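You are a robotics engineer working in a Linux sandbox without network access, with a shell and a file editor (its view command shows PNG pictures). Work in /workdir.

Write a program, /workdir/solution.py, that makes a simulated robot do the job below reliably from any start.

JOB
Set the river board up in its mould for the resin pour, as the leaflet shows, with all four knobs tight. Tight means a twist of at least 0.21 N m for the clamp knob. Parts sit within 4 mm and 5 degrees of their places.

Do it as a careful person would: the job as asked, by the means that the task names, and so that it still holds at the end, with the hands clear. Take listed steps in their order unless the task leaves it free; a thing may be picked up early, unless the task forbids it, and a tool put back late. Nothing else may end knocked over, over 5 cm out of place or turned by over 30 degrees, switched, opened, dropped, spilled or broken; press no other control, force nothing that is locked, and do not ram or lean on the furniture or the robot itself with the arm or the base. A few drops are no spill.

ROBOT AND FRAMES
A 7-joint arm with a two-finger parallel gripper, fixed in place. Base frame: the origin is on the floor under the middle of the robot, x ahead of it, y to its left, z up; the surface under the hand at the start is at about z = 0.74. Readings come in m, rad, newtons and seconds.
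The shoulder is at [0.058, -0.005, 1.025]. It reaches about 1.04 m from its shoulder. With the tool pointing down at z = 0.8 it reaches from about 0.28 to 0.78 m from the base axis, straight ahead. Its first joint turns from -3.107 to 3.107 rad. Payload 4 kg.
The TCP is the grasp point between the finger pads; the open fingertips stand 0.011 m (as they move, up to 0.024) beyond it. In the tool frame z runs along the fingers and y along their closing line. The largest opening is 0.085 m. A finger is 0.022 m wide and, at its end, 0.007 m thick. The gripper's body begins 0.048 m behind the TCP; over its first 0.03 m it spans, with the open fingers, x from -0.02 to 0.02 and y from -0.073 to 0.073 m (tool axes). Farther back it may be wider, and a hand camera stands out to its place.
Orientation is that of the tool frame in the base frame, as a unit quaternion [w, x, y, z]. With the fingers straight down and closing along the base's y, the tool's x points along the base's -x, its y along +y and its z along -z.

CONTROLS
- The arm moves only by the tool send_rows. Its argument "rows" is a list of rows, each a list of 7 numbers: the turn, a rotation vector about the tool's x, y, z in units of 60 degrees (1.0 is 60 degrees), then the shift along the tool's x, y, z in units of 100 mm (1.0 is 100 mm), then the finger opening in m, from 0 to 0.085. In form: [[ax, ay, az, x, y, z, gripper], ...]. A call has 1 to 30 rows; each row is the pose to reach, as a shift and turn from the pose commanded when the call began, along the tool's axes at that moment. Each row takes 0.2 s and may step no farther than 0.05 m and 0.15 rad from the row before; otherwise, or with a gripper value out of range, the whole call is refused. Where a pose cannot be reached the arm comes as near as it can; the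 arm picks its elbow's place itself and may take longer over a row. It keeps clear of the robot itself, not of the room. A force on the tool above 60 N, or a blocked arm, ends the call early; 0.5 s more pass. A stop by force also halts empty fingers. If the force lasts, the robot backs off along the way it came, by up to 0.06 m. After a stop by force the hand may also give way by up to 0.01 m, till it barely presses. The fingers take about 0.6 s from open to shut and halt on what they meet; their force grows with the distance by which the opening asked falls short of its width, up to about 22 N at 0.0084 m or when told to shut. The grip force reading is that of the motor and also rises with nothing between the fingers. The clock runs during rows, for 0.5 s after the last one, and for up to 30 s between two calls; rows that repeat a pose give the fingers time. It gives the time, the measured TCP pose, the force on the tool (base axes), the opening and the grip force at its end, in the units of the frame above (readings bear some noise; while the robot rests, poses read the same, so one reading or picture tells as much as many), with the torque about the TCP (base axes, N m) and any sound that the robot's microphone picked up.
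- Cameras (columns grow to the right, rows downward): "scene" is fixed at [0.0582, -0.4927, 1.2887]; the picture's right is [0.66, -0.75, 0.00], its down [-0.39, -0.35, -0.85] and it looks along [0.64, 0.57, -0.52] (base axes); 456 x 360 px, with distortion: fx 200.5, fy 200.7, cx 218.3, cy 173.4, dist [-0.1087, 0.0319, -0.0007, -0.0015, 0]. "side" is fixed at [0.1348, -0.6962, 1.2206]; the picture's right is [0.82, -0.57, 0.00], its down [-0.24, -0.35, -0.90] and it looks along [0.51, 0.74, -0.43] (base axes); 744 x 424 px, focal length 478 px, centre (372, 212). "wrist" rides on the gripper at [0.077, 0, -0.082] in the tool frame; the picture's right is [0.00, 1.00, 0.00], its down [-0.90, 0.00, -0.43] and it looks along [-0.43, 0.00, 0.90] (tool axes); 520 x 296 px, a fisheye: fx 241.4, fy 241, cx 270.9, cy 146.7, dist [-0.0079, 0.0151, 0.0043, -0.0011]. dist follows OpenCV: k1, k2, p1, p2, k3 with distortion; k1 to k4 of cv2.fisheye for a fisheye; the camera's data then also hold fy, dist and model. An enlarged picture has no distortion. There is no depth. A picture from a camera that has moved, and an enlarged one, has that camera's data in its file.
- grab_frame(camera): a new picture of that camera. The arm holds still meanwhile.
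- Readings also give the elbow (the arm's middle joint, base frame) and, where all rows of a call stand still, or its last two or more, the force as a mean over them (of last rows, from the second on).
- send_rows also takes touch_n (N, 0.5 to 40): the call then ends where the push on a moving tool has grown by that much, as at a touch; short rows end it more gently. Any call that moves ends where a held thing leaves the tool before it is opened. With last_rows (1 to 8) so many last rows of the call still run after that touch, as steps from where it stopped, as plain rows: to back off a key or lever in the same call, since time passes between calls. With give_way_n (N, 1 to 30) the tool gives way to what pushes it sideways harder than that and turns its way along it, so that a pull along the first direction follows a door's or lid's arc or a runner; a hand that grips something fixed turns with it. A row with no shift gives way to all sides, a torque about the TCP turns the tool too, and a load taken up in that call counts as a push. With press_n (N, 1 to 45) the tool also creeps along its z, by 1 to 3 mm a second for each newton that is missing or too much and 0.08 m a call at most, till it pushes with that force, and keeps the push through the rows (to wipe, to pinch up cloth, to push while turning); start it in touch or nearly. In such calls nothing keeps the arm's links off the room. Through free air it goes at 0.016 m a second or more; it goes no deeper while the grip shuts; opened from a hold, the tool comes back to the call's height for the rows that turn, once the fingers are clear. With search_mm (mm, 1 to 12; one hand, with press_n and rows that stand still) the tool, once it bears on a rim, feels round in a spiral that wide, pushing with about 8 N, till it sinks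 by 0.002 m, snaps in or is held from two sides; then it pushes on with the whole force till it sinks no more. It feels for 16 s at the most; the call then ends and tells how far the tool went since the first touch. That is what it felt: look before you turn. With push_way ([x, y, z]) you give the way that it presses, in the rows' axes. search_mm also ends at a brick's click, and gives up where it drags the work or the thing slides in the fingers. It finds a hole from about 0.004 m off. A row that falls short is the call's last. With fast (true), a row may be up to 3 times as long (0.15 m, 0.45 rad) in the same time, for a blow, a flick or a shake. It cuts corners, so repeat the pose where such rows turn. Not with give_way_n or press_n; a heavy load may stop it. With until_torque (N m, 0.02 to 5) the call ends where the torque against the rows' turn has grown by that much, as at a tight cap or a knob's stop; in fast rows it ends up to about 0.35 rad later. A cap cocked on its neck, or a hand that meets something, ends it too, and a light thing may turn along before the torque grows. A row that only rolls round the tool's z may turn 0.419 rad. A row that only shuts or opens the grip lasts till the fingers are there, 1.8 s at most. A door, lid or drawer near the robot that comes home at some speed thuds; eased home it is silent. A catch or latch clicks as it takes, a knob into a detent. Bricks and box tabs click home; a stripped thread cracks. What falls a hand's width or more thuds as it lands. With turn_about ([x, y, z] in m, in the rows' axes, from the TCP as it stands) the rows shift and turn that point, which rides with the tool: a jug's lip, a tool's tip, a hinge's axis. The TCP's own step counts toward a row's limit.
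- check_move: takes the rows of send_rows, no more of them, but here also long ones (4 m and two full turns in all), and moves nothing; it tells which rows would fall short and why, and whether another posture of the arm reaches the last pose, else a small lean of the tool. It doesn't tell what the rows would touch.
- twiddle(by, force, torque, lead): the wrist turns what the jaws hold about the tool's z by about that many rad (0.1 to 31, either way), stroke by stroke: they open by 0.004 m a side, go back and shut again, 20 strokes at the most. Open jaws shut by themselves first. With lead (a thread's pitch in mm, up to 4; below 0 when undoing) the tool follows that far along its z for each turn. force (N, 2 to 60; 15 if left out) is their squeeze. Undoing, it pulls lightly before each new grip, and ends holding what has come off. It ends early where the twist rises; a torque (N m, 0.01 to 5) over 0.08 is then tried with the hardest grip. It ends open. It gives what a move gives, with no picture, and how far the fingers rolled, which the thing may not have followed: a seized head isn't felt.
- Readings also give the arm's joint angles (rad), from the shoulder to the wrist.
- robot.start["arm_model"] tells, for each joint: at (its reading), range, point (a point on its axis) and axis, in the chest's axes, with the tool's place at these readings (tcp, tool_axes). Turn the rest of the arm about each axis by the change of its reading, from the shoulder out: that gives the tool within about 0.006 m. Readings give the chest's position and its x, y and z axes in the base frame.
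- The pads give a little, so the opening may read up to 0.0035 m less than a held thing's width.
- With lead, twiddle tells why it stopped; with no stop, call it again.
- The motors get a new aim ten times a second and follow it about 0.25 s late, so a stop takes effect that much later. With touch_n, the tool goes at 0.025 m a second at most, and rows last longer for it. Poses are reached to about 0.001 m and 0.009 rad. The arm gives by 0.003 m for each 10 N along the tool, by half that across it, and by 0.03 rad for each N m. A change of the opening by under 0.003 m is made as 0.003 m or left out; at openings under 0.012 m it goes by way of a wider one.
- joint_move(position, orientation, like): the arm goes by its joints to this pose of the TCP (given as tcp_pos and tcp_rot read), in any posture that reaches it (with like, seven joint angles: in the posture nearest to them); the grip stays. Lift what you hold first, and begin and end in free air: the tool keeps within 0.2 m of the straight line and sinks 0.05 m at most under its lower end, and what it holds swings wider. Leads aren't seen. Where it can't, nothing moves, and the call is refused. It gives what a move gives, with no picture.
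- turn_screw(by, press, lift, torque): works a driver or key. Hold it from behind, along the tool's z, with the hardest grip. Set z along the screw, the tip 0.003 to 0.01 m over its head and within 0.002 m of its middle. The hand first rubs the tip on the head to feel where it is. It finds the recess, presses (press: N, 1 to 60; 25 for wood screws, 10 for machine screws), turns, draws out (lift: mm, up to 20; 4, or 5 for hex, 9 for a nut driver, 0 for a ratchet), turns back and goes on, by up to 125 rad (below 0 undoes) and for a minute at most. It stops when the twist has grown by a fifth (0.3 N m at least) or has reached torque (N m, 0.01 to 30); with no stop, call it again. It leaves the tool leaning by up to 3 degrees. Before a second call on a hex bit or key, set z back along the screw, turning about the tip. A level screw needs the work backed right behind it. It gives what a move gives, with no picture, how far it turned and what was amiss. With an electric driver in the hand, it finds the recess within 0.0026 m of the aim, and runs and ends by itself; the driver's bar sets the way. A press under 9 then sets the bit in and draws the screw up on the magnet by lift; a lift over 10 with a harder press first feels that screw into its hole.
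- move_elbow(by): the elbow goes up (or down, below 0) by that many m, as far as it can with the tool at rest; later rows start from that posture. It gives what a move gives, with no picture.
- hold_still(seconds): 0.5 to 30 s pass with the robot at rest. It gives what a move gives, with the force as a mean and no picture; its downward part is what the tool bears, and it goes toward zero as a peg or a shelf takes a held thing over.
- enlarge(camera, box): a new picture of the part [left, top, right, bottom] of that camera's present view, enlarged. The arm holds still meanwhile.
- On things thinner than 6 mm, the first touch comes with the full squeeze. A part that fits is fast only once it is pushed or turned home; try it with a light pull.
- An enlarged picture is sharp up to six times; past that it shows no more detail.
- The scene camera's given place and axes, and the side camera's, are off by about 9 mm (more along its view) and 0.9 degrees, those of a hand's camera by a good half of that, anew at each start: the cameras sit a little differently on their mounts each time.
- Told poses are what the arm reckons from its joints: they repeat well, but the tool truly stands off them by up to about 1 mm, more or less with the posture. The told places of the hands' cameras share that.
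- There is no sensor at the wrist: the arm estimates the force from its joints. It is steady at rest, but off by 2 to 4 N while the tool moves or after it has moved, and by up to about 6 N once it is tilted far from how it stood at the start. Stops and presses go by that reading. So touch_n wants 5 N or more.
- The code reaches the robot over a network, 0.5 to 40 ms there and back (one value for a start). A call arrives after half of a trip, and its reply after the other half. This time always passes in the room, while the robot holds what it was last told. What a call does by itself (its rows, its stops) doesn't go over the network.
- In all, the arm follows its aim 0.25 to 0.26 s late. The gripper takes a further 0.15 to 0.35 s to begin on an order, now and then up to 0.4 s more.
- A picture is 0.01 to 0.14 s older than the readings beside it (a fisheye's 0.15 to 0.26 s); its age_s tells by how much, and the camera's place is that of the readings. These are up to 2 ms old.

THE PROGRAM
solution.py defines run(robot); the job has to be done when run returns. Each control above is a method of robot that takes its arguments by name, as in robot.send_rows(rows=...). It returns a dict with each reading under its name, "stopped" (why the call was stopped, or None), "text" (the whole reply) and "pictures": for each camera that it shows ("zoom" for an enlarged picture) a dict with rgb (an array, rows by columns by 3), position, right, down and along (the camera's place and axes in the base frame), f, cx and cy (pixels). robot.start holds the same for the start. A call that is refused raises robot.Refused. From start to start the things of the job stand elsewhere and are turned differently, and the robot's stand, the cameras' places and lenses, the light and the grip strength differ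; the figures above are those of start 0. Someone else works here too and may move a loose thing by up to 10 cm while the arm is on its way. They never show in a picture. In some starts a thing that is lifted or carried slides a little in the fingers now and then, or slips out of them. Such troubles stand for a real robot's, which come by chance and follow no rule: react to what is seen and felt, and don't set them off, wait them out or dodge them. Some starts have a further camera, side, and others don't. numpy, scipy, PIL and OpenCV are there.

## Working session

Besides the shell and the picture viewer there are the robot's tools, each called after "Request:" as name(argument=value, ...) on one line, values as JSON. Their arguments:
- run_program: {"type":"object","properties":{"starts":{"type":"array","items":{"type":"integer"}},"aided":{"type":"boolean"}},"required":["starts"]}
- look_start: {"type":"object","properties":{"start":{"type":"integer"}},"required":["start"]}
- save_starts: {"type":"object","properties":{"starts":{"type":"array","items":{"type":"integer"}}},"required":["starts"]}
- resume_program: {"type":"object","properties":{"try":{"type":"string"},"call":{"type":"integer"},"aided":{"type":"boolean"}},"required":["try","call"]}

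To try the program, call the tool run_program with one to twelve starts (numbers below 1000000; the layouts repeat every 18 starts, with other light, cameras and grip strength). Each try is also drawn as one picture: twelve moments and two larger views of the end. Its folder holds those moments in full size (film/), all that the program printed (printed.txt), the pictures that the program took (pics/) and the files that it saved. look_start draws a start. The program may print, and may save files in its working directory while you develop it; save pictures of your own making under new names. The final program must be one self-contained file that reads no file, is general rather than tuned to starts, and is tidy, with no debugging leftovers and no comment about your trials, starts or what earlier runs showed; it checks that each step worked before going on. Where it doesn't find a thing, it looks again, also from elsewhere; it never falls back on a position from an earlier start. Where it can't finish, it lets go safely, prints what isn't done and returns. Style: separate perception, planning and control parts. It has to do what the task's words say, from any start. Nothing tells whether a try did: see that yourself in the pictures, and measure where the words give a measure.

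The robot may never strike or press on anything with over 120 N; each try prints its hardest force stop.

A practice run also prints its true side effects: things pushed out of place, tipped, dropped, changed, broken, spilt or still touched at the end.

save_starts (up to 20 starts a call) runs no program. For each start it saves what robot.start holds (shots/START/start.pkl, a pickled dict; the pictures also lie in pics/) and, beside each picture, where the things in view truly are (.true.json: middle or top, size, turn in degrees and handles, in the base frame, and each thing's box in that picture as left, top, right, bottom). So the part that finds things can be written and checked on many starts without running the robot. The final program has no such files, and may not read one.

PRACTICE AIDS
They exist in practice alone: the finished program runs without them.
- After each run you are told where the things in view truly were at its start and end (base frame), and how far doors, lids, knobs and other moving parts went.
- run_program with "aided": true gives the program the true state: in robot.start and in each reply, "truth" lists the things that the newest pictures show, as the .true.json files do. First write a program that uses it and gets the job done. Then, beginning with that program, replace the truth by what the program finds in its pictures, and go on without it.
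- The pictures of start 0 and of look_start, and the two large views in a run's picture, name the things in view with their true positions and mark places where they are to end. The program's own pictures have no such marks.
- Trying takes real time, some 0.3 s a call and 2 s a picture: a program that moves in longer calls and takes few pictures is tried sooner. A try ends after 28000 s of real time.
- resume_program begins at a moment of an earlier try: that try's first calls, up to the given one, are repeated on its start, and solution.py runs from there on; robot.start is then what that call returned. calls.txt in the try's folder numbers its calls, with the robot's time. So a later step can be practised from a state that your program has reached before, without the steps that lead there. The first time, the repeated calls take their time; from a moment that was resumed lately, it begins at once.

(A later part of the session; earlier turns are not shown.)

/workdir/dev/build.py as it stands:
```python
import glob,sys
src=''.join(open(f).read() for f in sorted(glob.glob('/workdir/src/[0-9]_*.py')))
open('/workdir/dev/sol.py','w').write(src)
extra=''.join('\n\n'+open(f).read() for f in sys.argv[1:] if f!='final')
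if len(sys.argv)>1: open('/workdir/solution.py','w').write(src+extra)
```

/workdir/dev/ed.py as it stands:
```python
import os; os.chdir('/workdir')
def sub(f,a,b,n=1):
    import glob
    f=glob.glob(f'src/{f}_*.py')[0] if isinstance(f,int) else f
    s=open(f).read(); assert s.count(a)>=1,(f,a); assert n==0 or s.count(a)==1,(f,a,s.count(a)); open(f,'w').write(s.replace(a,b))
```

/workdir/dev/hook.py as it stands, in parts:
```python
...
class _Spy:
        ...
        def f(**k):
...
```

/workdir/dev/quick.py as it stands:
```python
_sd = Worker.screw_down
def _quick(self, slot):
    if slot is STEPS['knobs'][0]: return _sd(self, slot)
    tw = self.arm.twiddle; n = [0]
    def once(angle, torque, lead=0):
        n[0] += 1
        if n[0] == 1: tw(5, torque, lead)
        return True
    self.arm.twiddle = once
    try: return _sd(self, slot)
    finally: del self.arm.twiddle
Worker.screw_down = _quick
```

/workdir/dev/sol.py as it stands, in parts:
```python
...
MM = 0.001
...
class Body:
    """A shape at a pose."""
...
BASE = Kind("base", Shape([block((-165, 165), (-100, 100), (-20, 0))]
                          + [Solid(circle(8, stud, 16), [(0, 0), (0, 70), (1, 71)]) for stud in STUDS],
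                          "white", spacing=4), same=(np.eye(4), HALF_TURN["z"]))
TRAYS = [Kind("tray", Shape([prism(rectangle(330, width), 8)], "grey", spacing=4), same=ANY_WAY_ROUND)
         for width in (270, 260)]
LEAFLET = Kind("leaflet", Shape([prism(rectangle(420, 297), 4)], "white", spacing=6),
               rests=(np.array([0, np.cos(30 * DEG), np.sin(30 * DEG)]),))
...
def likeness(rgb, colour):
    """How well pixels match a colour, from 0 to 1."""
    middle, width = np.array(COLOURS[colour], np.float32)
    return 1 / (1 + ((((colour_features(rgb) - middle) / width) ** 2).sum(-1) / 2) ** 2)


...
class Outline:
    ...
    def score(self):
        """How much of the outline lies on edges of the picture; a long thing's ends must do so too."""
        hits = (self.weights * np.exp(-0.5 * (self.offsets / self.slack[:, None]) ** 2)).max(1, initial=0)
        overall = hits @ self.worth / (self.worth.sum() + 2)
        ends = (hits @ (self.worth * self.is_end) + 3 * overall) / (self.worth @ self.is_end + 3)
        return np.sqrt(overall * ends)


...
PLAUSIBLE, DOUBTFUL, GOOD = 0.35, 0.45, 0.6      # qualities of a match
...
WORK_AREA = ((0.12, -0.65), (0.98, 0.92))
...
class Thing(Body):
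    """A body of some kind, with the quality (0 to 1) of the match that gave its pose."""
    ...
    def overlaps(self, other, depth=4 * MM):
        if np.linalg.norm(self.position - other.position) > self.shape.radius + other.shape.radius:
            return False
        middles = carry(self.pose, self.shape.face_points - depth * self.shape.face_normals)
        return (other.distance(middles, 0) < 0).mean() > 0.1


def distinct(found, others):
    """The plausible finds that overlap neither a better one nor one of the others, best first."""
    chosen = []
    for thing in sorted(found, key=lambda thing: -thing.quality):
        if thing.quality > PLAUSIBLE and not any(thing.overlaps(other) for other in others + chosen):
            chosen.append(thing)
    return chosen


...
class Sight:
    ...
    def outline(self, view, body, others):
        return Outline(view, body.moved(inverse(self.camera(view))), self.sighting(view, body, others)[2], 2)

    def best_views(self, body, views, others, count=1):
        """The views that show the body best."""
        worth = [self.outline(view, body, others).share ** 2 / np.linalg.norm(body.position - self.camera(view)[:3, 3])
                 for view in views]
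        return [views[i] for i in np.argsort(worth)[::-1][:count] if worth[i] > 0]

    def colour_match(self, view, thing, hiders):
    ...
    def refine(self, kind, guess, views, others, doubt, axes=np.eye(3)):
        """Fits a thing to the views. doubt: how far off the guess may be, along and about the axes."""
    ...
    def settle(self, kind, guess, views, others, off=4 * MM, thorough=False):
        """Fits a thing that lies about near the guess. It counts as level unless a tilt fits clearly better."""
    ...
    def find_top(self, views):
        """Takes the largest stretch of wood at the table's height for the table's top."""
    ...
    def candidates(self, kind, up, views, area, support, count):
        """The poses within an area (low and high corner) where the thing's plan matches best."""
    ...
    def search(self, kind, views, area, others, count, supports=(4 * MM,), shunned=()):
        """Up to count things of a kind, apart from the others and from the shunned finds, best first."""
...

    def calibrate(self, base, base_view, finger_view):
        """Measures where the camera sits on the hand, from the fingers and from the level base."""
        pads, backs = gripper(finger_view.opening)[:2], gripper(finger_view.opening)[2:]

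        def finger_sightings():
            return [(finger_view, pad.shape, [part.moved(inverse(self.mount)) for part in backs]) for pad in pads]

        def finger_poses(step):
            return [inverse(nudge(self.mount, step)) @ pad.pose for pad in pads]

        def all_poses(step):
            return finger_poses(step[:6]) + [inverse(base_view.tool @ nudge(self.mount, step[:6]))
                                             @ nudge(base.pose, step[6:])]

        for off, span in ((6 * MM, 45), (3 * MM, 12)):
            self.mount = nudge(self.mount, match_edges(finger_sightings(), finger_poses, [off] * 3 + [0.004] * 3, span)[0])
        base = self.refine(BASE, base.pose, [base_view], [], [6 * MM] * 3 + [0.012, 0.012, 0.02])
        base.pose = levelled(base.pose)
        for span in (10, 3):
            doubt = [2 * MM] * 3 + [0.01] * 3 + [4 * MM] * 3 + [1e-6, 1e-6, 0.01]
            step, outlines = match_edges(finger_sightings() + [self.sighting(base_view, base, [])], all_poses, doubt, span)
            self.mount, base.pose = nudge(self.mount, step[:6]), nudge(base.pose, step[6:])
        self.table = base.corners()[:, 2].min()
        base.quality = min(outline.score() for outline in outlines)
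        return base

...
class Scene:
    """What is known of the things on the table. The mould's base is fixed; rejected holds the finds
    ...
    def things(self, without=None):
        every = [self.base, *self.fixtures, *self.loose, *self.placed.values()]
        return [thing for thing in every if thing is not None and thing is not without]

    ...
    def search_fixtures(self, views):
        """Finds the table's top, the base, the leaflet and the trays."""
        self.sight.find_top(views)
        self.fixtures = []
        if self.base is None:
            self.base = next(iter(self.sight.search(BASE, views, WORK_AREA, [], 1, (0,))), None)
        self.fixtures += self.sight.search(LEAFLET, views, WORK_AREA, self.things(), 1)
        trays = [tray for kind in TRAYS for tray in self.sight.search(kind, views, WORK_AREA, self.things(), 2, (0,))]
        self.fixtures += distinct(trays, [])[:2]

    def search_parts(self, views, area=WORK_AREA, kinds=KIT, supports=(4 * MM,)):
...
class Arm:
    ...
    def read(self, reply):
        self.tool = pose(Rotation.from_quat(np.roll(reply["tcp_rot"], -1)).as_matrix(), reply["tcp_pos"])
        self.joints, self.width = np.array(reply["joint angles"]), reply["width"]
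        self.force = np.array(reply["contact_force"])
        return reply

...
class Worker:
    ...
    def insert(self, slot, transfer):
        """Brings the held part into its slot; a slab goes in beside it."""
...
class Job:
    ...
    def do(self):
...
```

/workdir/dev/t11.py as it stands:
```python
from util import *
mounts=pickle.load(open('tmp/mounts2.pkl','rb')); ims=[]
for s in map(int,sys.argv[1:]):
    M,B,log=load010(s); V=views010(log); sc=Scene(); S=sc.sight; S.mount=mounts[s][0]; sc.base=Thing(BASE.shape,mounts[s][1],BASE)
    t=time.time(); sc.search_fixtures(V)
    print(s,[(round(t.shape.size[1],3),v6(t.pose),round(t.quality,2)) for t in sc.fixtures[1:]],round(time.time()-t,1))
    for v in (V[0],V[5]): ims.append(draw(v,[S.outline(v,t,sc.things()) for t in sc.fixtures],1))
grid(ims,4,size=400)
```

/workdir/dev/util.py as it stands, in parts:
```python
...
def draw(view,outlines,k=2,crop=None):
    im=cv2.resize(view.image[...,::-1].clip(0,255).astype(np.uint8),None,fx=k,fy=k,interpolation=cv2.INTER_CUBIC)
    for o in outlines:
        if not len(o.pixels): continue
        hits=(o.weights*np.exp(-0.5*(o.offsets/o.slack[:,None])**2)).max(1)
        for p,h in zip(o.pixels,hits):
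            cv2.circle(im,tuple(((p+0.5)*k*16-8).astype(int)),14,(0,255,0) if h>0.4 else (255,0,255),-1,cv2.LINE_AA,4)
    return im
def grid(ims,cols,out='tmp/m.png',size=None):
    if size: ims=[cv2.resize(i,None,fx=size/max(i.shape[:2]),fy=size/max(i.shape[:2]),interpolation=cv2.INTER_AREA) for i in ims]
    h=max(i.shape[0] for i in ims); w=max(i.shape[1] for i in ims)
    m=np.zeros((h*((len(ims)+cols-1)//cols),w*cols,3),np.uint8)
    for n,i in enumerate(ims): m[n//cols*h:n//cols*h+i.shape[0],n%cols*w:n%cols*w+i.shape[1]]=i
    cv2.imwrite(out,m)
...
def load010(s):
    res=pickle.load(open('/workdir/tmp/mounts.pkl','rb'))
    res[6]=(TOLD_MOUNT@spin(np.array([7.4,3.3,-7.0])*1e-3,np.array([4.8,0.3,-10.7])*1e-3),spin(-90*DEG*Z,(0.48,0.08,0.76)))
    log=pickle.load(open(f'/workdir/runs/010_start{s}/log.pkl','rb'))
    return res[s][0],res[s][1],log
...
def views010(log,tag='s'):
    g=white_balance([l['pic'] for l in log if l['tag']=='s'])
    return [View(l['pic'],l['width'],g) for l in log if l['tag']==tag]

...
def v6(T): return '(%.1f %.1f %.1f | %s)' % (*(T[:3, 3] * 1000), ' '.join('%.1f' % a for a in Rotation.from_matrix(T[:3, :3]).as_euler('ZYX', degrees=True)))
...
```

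View /workdir/tmp/m.png

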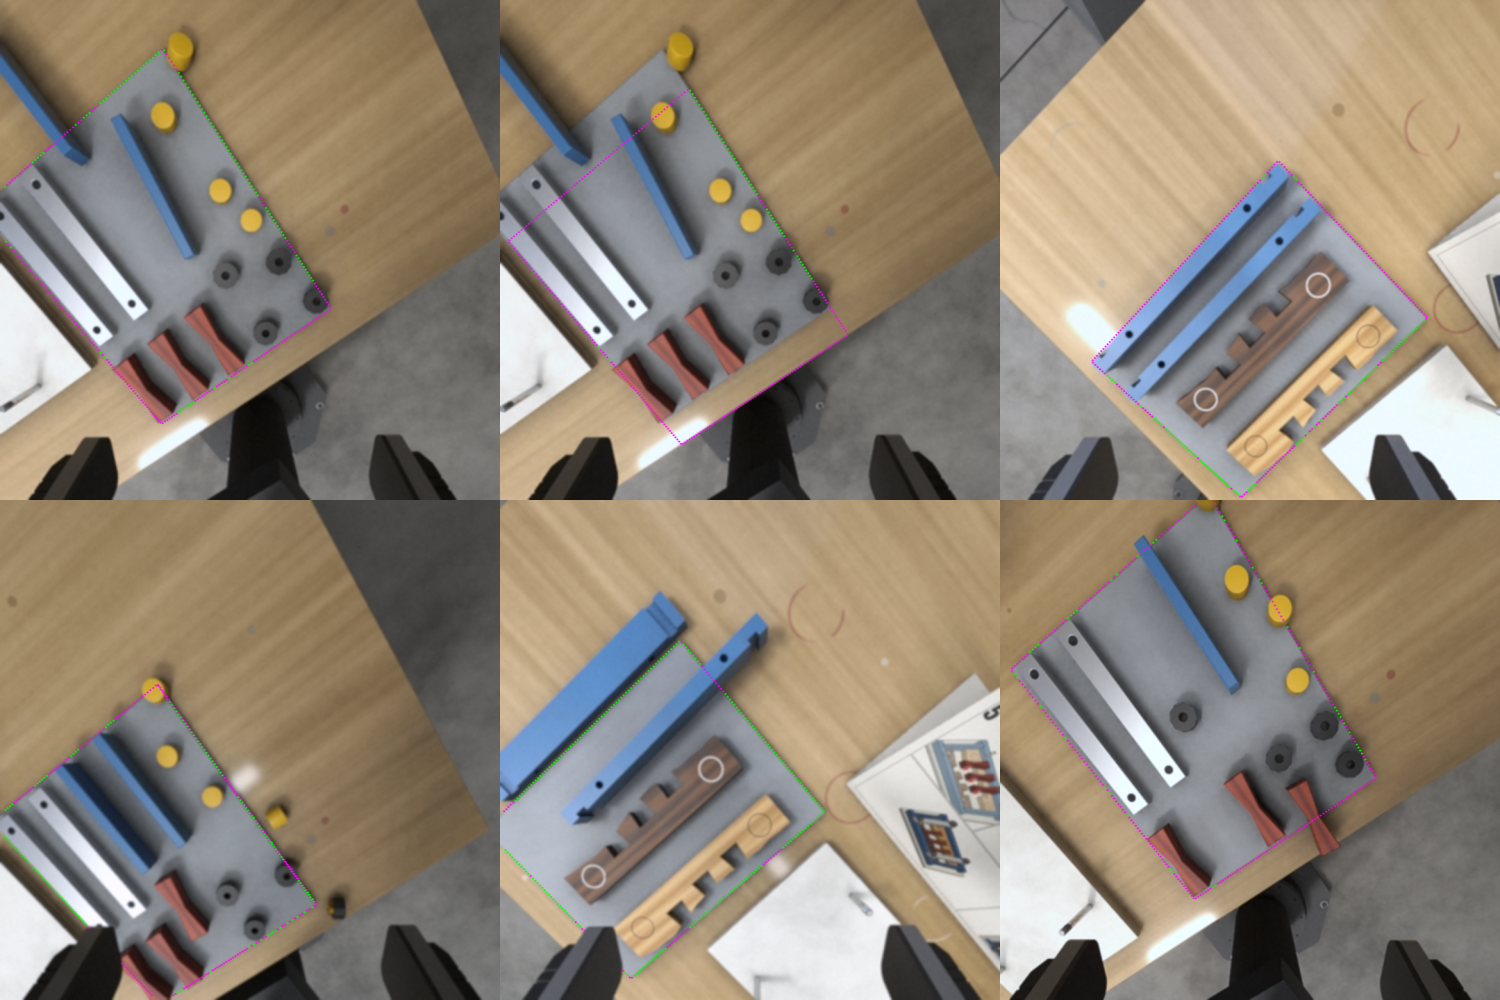

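```bash
cd /workdir && python - <<'EOF'
import sys; sys.path.insert(0,'dev')
from ed import *
sub(4,'''def distinct(found, others):
    """The plausible finds that overlap neither a better one nor one of the others, best first."""''','''def distinct(found, others, least=PLAUSIBLE):
    """The finds of at least that quality that overlap neither a better one nor one of the others, best first."""''')
sub(4,"if thing.quality > PLAUSIBLE and not any(thing.overlaps(other) for other in others + chosen)","if thing.quality > least and not any(thing.overlaps(other) for other in others + chosen)")
sub(4,'''        trays = [tray for kind in TRAYS for tray in self.sight.search(kind, views, WORK_AREA, self.things(), 2, (0,))]
        self.fixtures += distinct(trays, [])[:2]
''','''        self.fixtures += self.sight.search_trays(views, self.things())
''')
sub(4,'''    def calibrate(self''','''    def search_trays(self, views, others):
        """The two trays. Their edges are faint and partly covered, so a poor match will do."""
        found, doubt = [], (4 * MM, 4 * MM, 1e-6, 1e-6, 1e-6, 0.02)
        for guess in self.candidates(TRAYS[0], Z, views, WORK_AREA, self.table, 5):
            seeing = self.best_views(Body(TRAYS[0].shape, guess), views, others, 3)
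            found += [self.refine(kind, guess, seeing, others, doubt) for kind in TRAYS if seeing]
        return distinct(found, others, PLAUSIBLE / 2)[:2]

    def calibrate(self''')
sub(4,'''        if self.base is None:
            self.base = next(iter(self.sight.search(BASE, views, WORK_AREA, [], 1, (0,))), None)
        self.fixtures += self.sight.search(LEAFLET, views, WORK_AREA, self.things(), 1)
        self.fixtures += self.sight.search_trays(views, self.things())
''','''        if self.base is None:
            self.base = next(iter(self.sight.search(BASE, views, WORK_AREA, [], 1, (0,))), None)
        self.fixtures += self.sight.search(LEAFLET, views, WORK_AREA, self.things(), 1)
        self.fixtures += self.sight.search_trays(views, self.things())
''')
EOF
python dev/t11.py 1 2 5 6 10 13 14 16 | sed 's/np.float64//g; s/np.float32//g'; python dev/build.py dev/hook.py dev/quick.py
```

```text
1 [((0.26), '(576.1 347.2 744.0 | 1.4 -0.0 -0.0)', (0.36)), ((0.26), '(600.6 -293.4 744.0 | 0.2 0.0 -0.0)', (0.35))] 3.3
2 [((0.27), '(499.6 -190.2 744.0 | 0.1 -0.0 0.0)', (0.37)), ((0.26), '(482.1 446.9 744.0 | 2.4 0.0 0.0)', (0.31))] 3.0
5 [((0.26), '(485.4 452.9 744.0 | 3.1 -0.0 -0.0)', (0.41)), ((0.27), '(499.5 -185.7 744.0 | -0.1 -0.0 -0.0)', (0.4))] 3.4
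6 [((0.27), '(450.1 -239.5 744.0 | 0.0 -0.0 -0.0)', (0.4)), ((0.26), '(450.2 399.6 744.0 | 0.1 0.0 0.0)', (0.36))] 3.0
10 [((0.27), '(400.2 -239.5 744.0 | 0.0 0.0 -0.0)', (0.49)), ((0.26), '(400.2 401.3 744.0 | 0.1 0.0 0.0)', (0.44))] 3.0
13 [((0.27), '(399.7 -88.8 744.0 | 0.1 0.0 -0.0)', (0.37))] 2.9
14 [((0.26), '(479.7 395.6 744.0 | 177.7 0.0 0.0)', (0.44)), ((0.27), '(500.2 -238.6 744.0 | 0.1 -0.0 -0.0)', (0.43))] 2.6
16 [((0.27), '(549.3 -90.2 744.0 | 0.0 -0.0 -0.0)', (0.35)), ((0.26), '(549.3 549.4 744.0 | -0.0 0.0 0.0)', (0.35))] 3.3
```

```bash
cd /workdir && python - <<'EOF'
import sys; sys.path.insert(0,'dev')
from util import *
mounts=pickle.load(open('tmp/mounts2.pkl','rb')); ims=[]
for s in (1,2,5,6,10,13,14,16):
    M,B,log=load010(s); V=views010(log); sc=Scene(); S=sc.sight; S.mount=mounts[s][0]; sc.base=Thing(BASE.shape,mounts[s][1],BASE); S.find_top(V)
    C=S.candidates(LEAFLET,LEAFLET.rests[0],V,WORK_AREA,0.744,5)
    F=[S.settle(LEAFLET,g,S.best_views(Body(LEAFLET.shape,g),V,sc.things(),3),sc.things()) for g in C]
    print(s,v6(sc.base.pose),[(v6(f.pose),round(float(f.quality),2)) for f in F[:2]])
    if s==13: ims=[draw(v,[S.outline(v,t,sc.things()) for t in F],1) for v in V[2:6]]
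grid(ims,4,size=400)
EOF
```

```text
1 (629.6 30.6 759.3 | -90.0 -0.0 -0.0) [('(864.4 92.7 873.4 | -97.7 0.0 60.0)', 0.39), ('(868.1 121.2 873.4 | -97.7 0.0 60.0)', 0.22)]
2 (529.7 129.7 759.3 | -90.0 0.0 -0.0) [('(769.4 130.2 874.3 | -90.0 -0.2 59.9)', 0.84), ('(815.6 22.3 879.3 | 12.2 -0.0 60.0)', 0.07)]
5 (548.9 131.6 760.2 | -90.8 -0.0 -0.0) [('(774.5 180.4 875.8 | -92.8 -0.1 59.8)', 0.75), ('(776.1 232.0 873.6 | -92.8 -0.0 60.0)', 0.21)]
6 (480.2 80.1 759.6 | -90.0 -0.0 -0.0) [('(841.2 187.9 875.5 | 92.7 -0.0 59.9)', 0.21), ('(718.5 97.3 874.9 | -87.4 -0.1 60.0)', 0.79)]
10 (430.4 80.9 759.9 | -90.0 0.0 0.0) [('(674.5 95.4 875.7 | -91.5 -0.1 59.8)', 0.8), ('(767.0 231.5 879.4 | 88.6 -0.0 59.9)', 0.1)]
13 (436.9 230.9 759.6 | -89.4 -0.0 -0.0) [('(670.5 221.0 874.8 | -91.4 -0.1 59.9)', 0.32), ('(759.7 307.9 864.9 | 88.6 -0.0 60.2)', 0.1)]
14 (501.4 86.3 759.8 | 0.5 -0.0 0.0) [('(773.8 104.0 874.5 | -90.1 -0.1 60.0)', 0.83), ('(828.1 -9.8 874.7 | 8.4 0.0 60.0)', 0.08)]
16 (579.4 229.5 759.5 | -90.0 0.0 -0.0) [('(813.1 242.4 874.3 | -88.4 -0.2 60.1)', 0.64), ('(603.0 279.6 880.2 | 90.0 0.0 59.9)', 0.15)]
```

View /workdir/tmp/m.png

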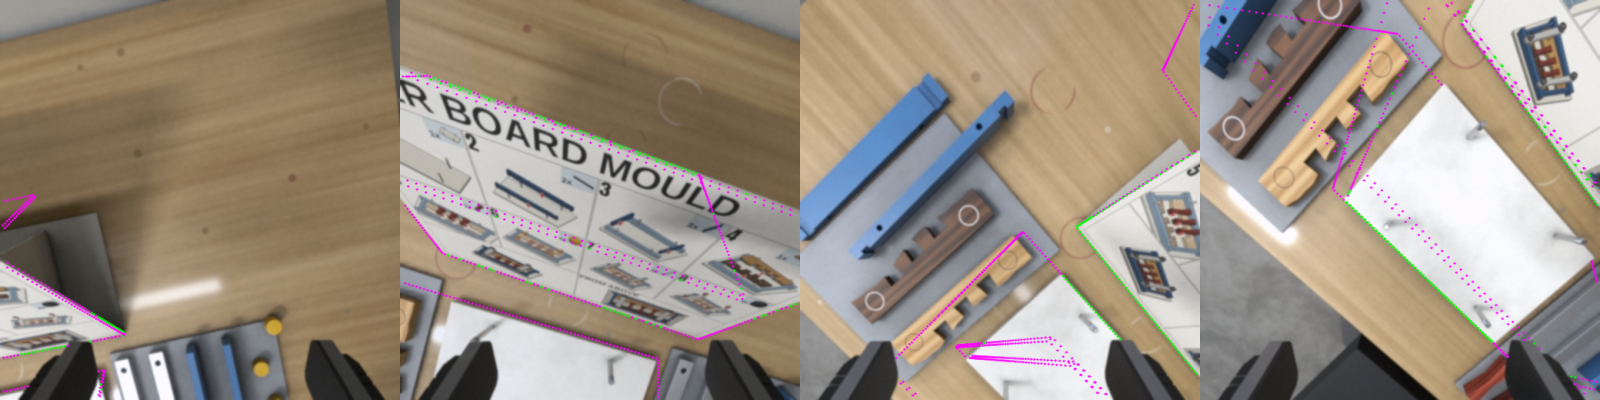

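```bash
cd /workdir && python - <<'EOF'
import sys; sys.path.insert(0,'dev')
from ed import *
s=open('src/4_sight.py').read()
a=s.index("    def search_trays"); b=s.index("    def calibrate")
s=s[:a]+'''    def search_fixture(self, kinds, views, others, count):
        """Large things on the table that come in these kinds. Their edges are faint or partly
        covered, so a poor match will do."""
        found = []
        for guess in self.candidates(kinds[0], kinds[0].rests[0], views, WORK_AREA, self.table, count + 3):
            seeing = self.best_views(Body(kinds[0].shape, guess), views, others, 4)
            for kind, off in itertools.product(kinds if seeing else (), (4 * MM, 12 * MM)):
                rough = self.refine(kind, guess, seeing, others, (off, off, 1e-6, 1e-6, 1e-6, 4 * off))
                found.append(self.refine(kind, rough.pose, seeing, others, (3 * MM, 3 * MM, 1e-6, 1e-6, 1e-6, 0.01)))
        return distinct(found, others, PLAUSIBLE / 2)[:count]

'''+s[b:]
open('src/4_sight.py','w').write(s)
sub(4,'''        self.fixtures += self.sight.search(LEAFLET, views, WORK_AREA, self.things(), 1)
        self.fixtures += self.sight.search_trays(views, self.things())
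''','''        for kinds, count in (([LEAFLET], 1), (TRAYS, 2)):
            self.fixtures += self.sight.search_fixture(kinds, views, self.things(), count)
''')
sub('dev/t11.py',"sc.fixtures[1:]","sc.fixtures")
EOF
python dev/t11.py 1 2 5 6 10 13 14 16 | sed 's/np.float64//g; s/np.float32//g; s/ -*0.0 -*0.0)/)/g'
```

```text
1 [((0.297), '(867.1 101.6 869.6 | -97.7 -0.0 60.0)', (0.58)), ((0.27), '(600.5 -289.0 744.0 | 0.1)', (0.39)), ((0.26), '(576.2 347.1 744.0 | 1.5)', (0.34))] 7.4
2 [((0.297), '(770.9 131.7 869.6 | -90.0 -0.0 60.0)', (0.37)), ((0.27), '(499.7 -189.9 744.0 | 0.1)', (0.37)), ((0.26), '(482.0 446.8 744.0 | 2.4)', (0.33))] 6.3
5 [((0.297), '(774.0 183.1 869.6 | -92.9 -0.0 60.0)', (0.42)), ((0.26), '(485.4 452.8 744.0 | 3.2)', (0.39)), ((0.27), '(499.6 -185.4 744.0 | -0.1)', (0.38))] 7.9
6 [((0.297), '(720.4 99.1 869.6 | -87.4 -0.0 60.0)', (0.35)), ((0.27), '(450.2 -239.5 744.0 | -0.0)', (0.4)), ((0.26), '(450.0 399.6 744.0 | 0.1)', (0.36))] 6.8
10 [((0.297), '(674.7 96.3 869.6 | -91.3 -0.0 60.0)', (0.38)), ((0.27), '(400.1 -239.3 744.0 | -0.1)', (0.45)), ((0.26), '(400.0 401.4 744.0 | 0.1)', (0.44))] 6.9
13 [((0.26), '(397.2 557.2 744.0 | -1.3)', (0.4)), ((0.27), '(399.7 -88.7 744.0 | 0.0)', (0.4))] 7.4
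14 [((0.297), '(773.1 104.4 869.6 | -90.0 -0.0 60.0)', (0.61)), ((0.26), '(479.6 395.4 744.0 | 177.7)', (0.45)), ((0.27), '(500.4 -238.8 744.0 | 0.1)', (0.4))] 5.9
16 [((0.297), '(815.5 246.0 869.6 | -88.4 -0.0 60.0)', (0.45)), ((0.27), '(549.3 -90.3 744.0 | 0.0)', (0.36)), ((0.26), '(549.3 549.4 744.0 | -0.0)', (0.35))] 7.0
```

```bash
cd /workdir && python - <<'EOF'
import sys; sys.path.insert(0,'dev')
from ed import *
sub(4,"def search_fixture(self, kinds, views, others, count):","def search_fixture(self, kinds, count, support, views, others):")
sub(4,"views, WORK_AREA, self.table, count + 3):","views, WORK_AREA, self.table + support, count + 3):")
sub(4,'''        for kinds, count in (([LEAFLET], 1), (TRAYS, 2)):
            self.fixtures += self.sight.search_fixture(kinds, views, self.things(), count)
''','''        for kinds, count, support in (([LEAFLET], 1, 4 * MM), (TRAYS, 2, 0)):
            self.fixtures += self.sight.search_fixture(kinds, count, support, views, self.things())
''')
EOF
python dev/t11.py 1 2 5 6 10 13 14 16 | sed 's/np.float64//g; s/np.float32//g; s/ -*0.0 -*0.0)/)/g' | cut -c1-80; python - <<'EOF'
import sys; sys.path.insert(0,'dev')
from util import *
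mounts=pickle.load(open('tmp/mounts2.pkl','rb')); ims=[]
for s in (13,):
    M,B,log=load010(s); V=views010(log); sc=Scene(); S=sc.sight; S.mount=mounts[s][0]; sc.base=Thing(BASE.shape,mounts[s][1],BASE); S.find_top(V)
    C=S.candidates(LEAFLET,LEAFLET.rests[0],V,WORK_AREA,0.744,5)
    for g in C[:2]:
        f=S.settle(LEAFLET,g,S.best_views(Body(LEAFLET.shape,g),V,sc.things(),4),sc.things())
        print(v6(g),v6(f.pose),f.quality,[(round(S.outline(v,f,sc.things()).share,2),round(S.outline(v,f,sc.things()).score(),2),round(S.colour_match(v,f,[]),2)) for v in V])
EOF
```

```text
1 [((0.297), '(865.4 100.9 873.6 | -97.7 -0.0 60.0)', (0.87)), ((0.27), '(600.5 
2 [((0.297), '(768.8 129.9 873.6 | -89.9 -0.0 60.0)', (0.77)), ((0.27), '(499.7 
5 [((0.297), '(774.0 180.3 873.6 | -92.7 -0.0 60.0)', (0.65)), ((0.26), '(485.4 
6 [((0.297), '(719.0 97.4 873.6 | -87.4 -0.0 60.0)', (0.69)), ((0.27), '(450.2 -
10 [((0.297), '(674.9 95.7 873.6 | -91.5 -0.0 60.0)', (0.49)), ((0.27), '(400.1 
13 [((0.297), '(670.8 219.9 873.6 | -91.4 0.0 60.0)', (0.62)), ((0.26), '(397.2 
14 [((0.297), '(773.9 104.1 873.6 | -90.1 -0.0 60.0)', (0.79)), ((0.26), '(479.6
16 [((0.297), '(813.5 242.2 873.6 | -88.4 -0.0 60.0)', (0.68)), ((0.27), '(549.3
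(671.8 219.8 873.6 | -91.6 0.0 60.0) (672.1 219.8 874.5 | -91.4 0.0 59.8) 0.6946057298106111 [(np.float64(0.0), np.float64(0.0), 0), (np.float64(0.0), np.float64(0.0), 0), (np.float64(0.33), np.float64(0.19), np.float32(0.71)), (np.float64(0.68), np.float64(0.82), np.float32(0.72)), (np.float64(0.31), np.float64(0.76), np.float32(0.93)), (np.float64(0.23), np.float64(0.71), np.float32(1.0)), (np.float64(0.27), np.float64(0.93), np.float32(1.0))]
(756.0 308.7 873.6 | 89.5 0.0 60.0) (759.7 307.9 864.9 | 88.6 -0.0 60.2) 0.09957508500542789 [(np.float64(0.0), np.float64(0.0), 0), (np.float64(0.0), np.float64(0.0), 0), (np.float64(0.12), np.float64(0.01), np.float32(0.01)), (np.float64(0.67), np.float64(0.14), np.float32(0.88)), (np.float64(0.2), np.float64(0.0), 0), (np.float64(0.0), np.float64(0.0), 0), (np.float64(0.0), np.float64(0.0), 0)]
```

```bash
cd /workdir && python dev/build.py dev/hook.py dev/quick.py
```

```text
(no output)
```

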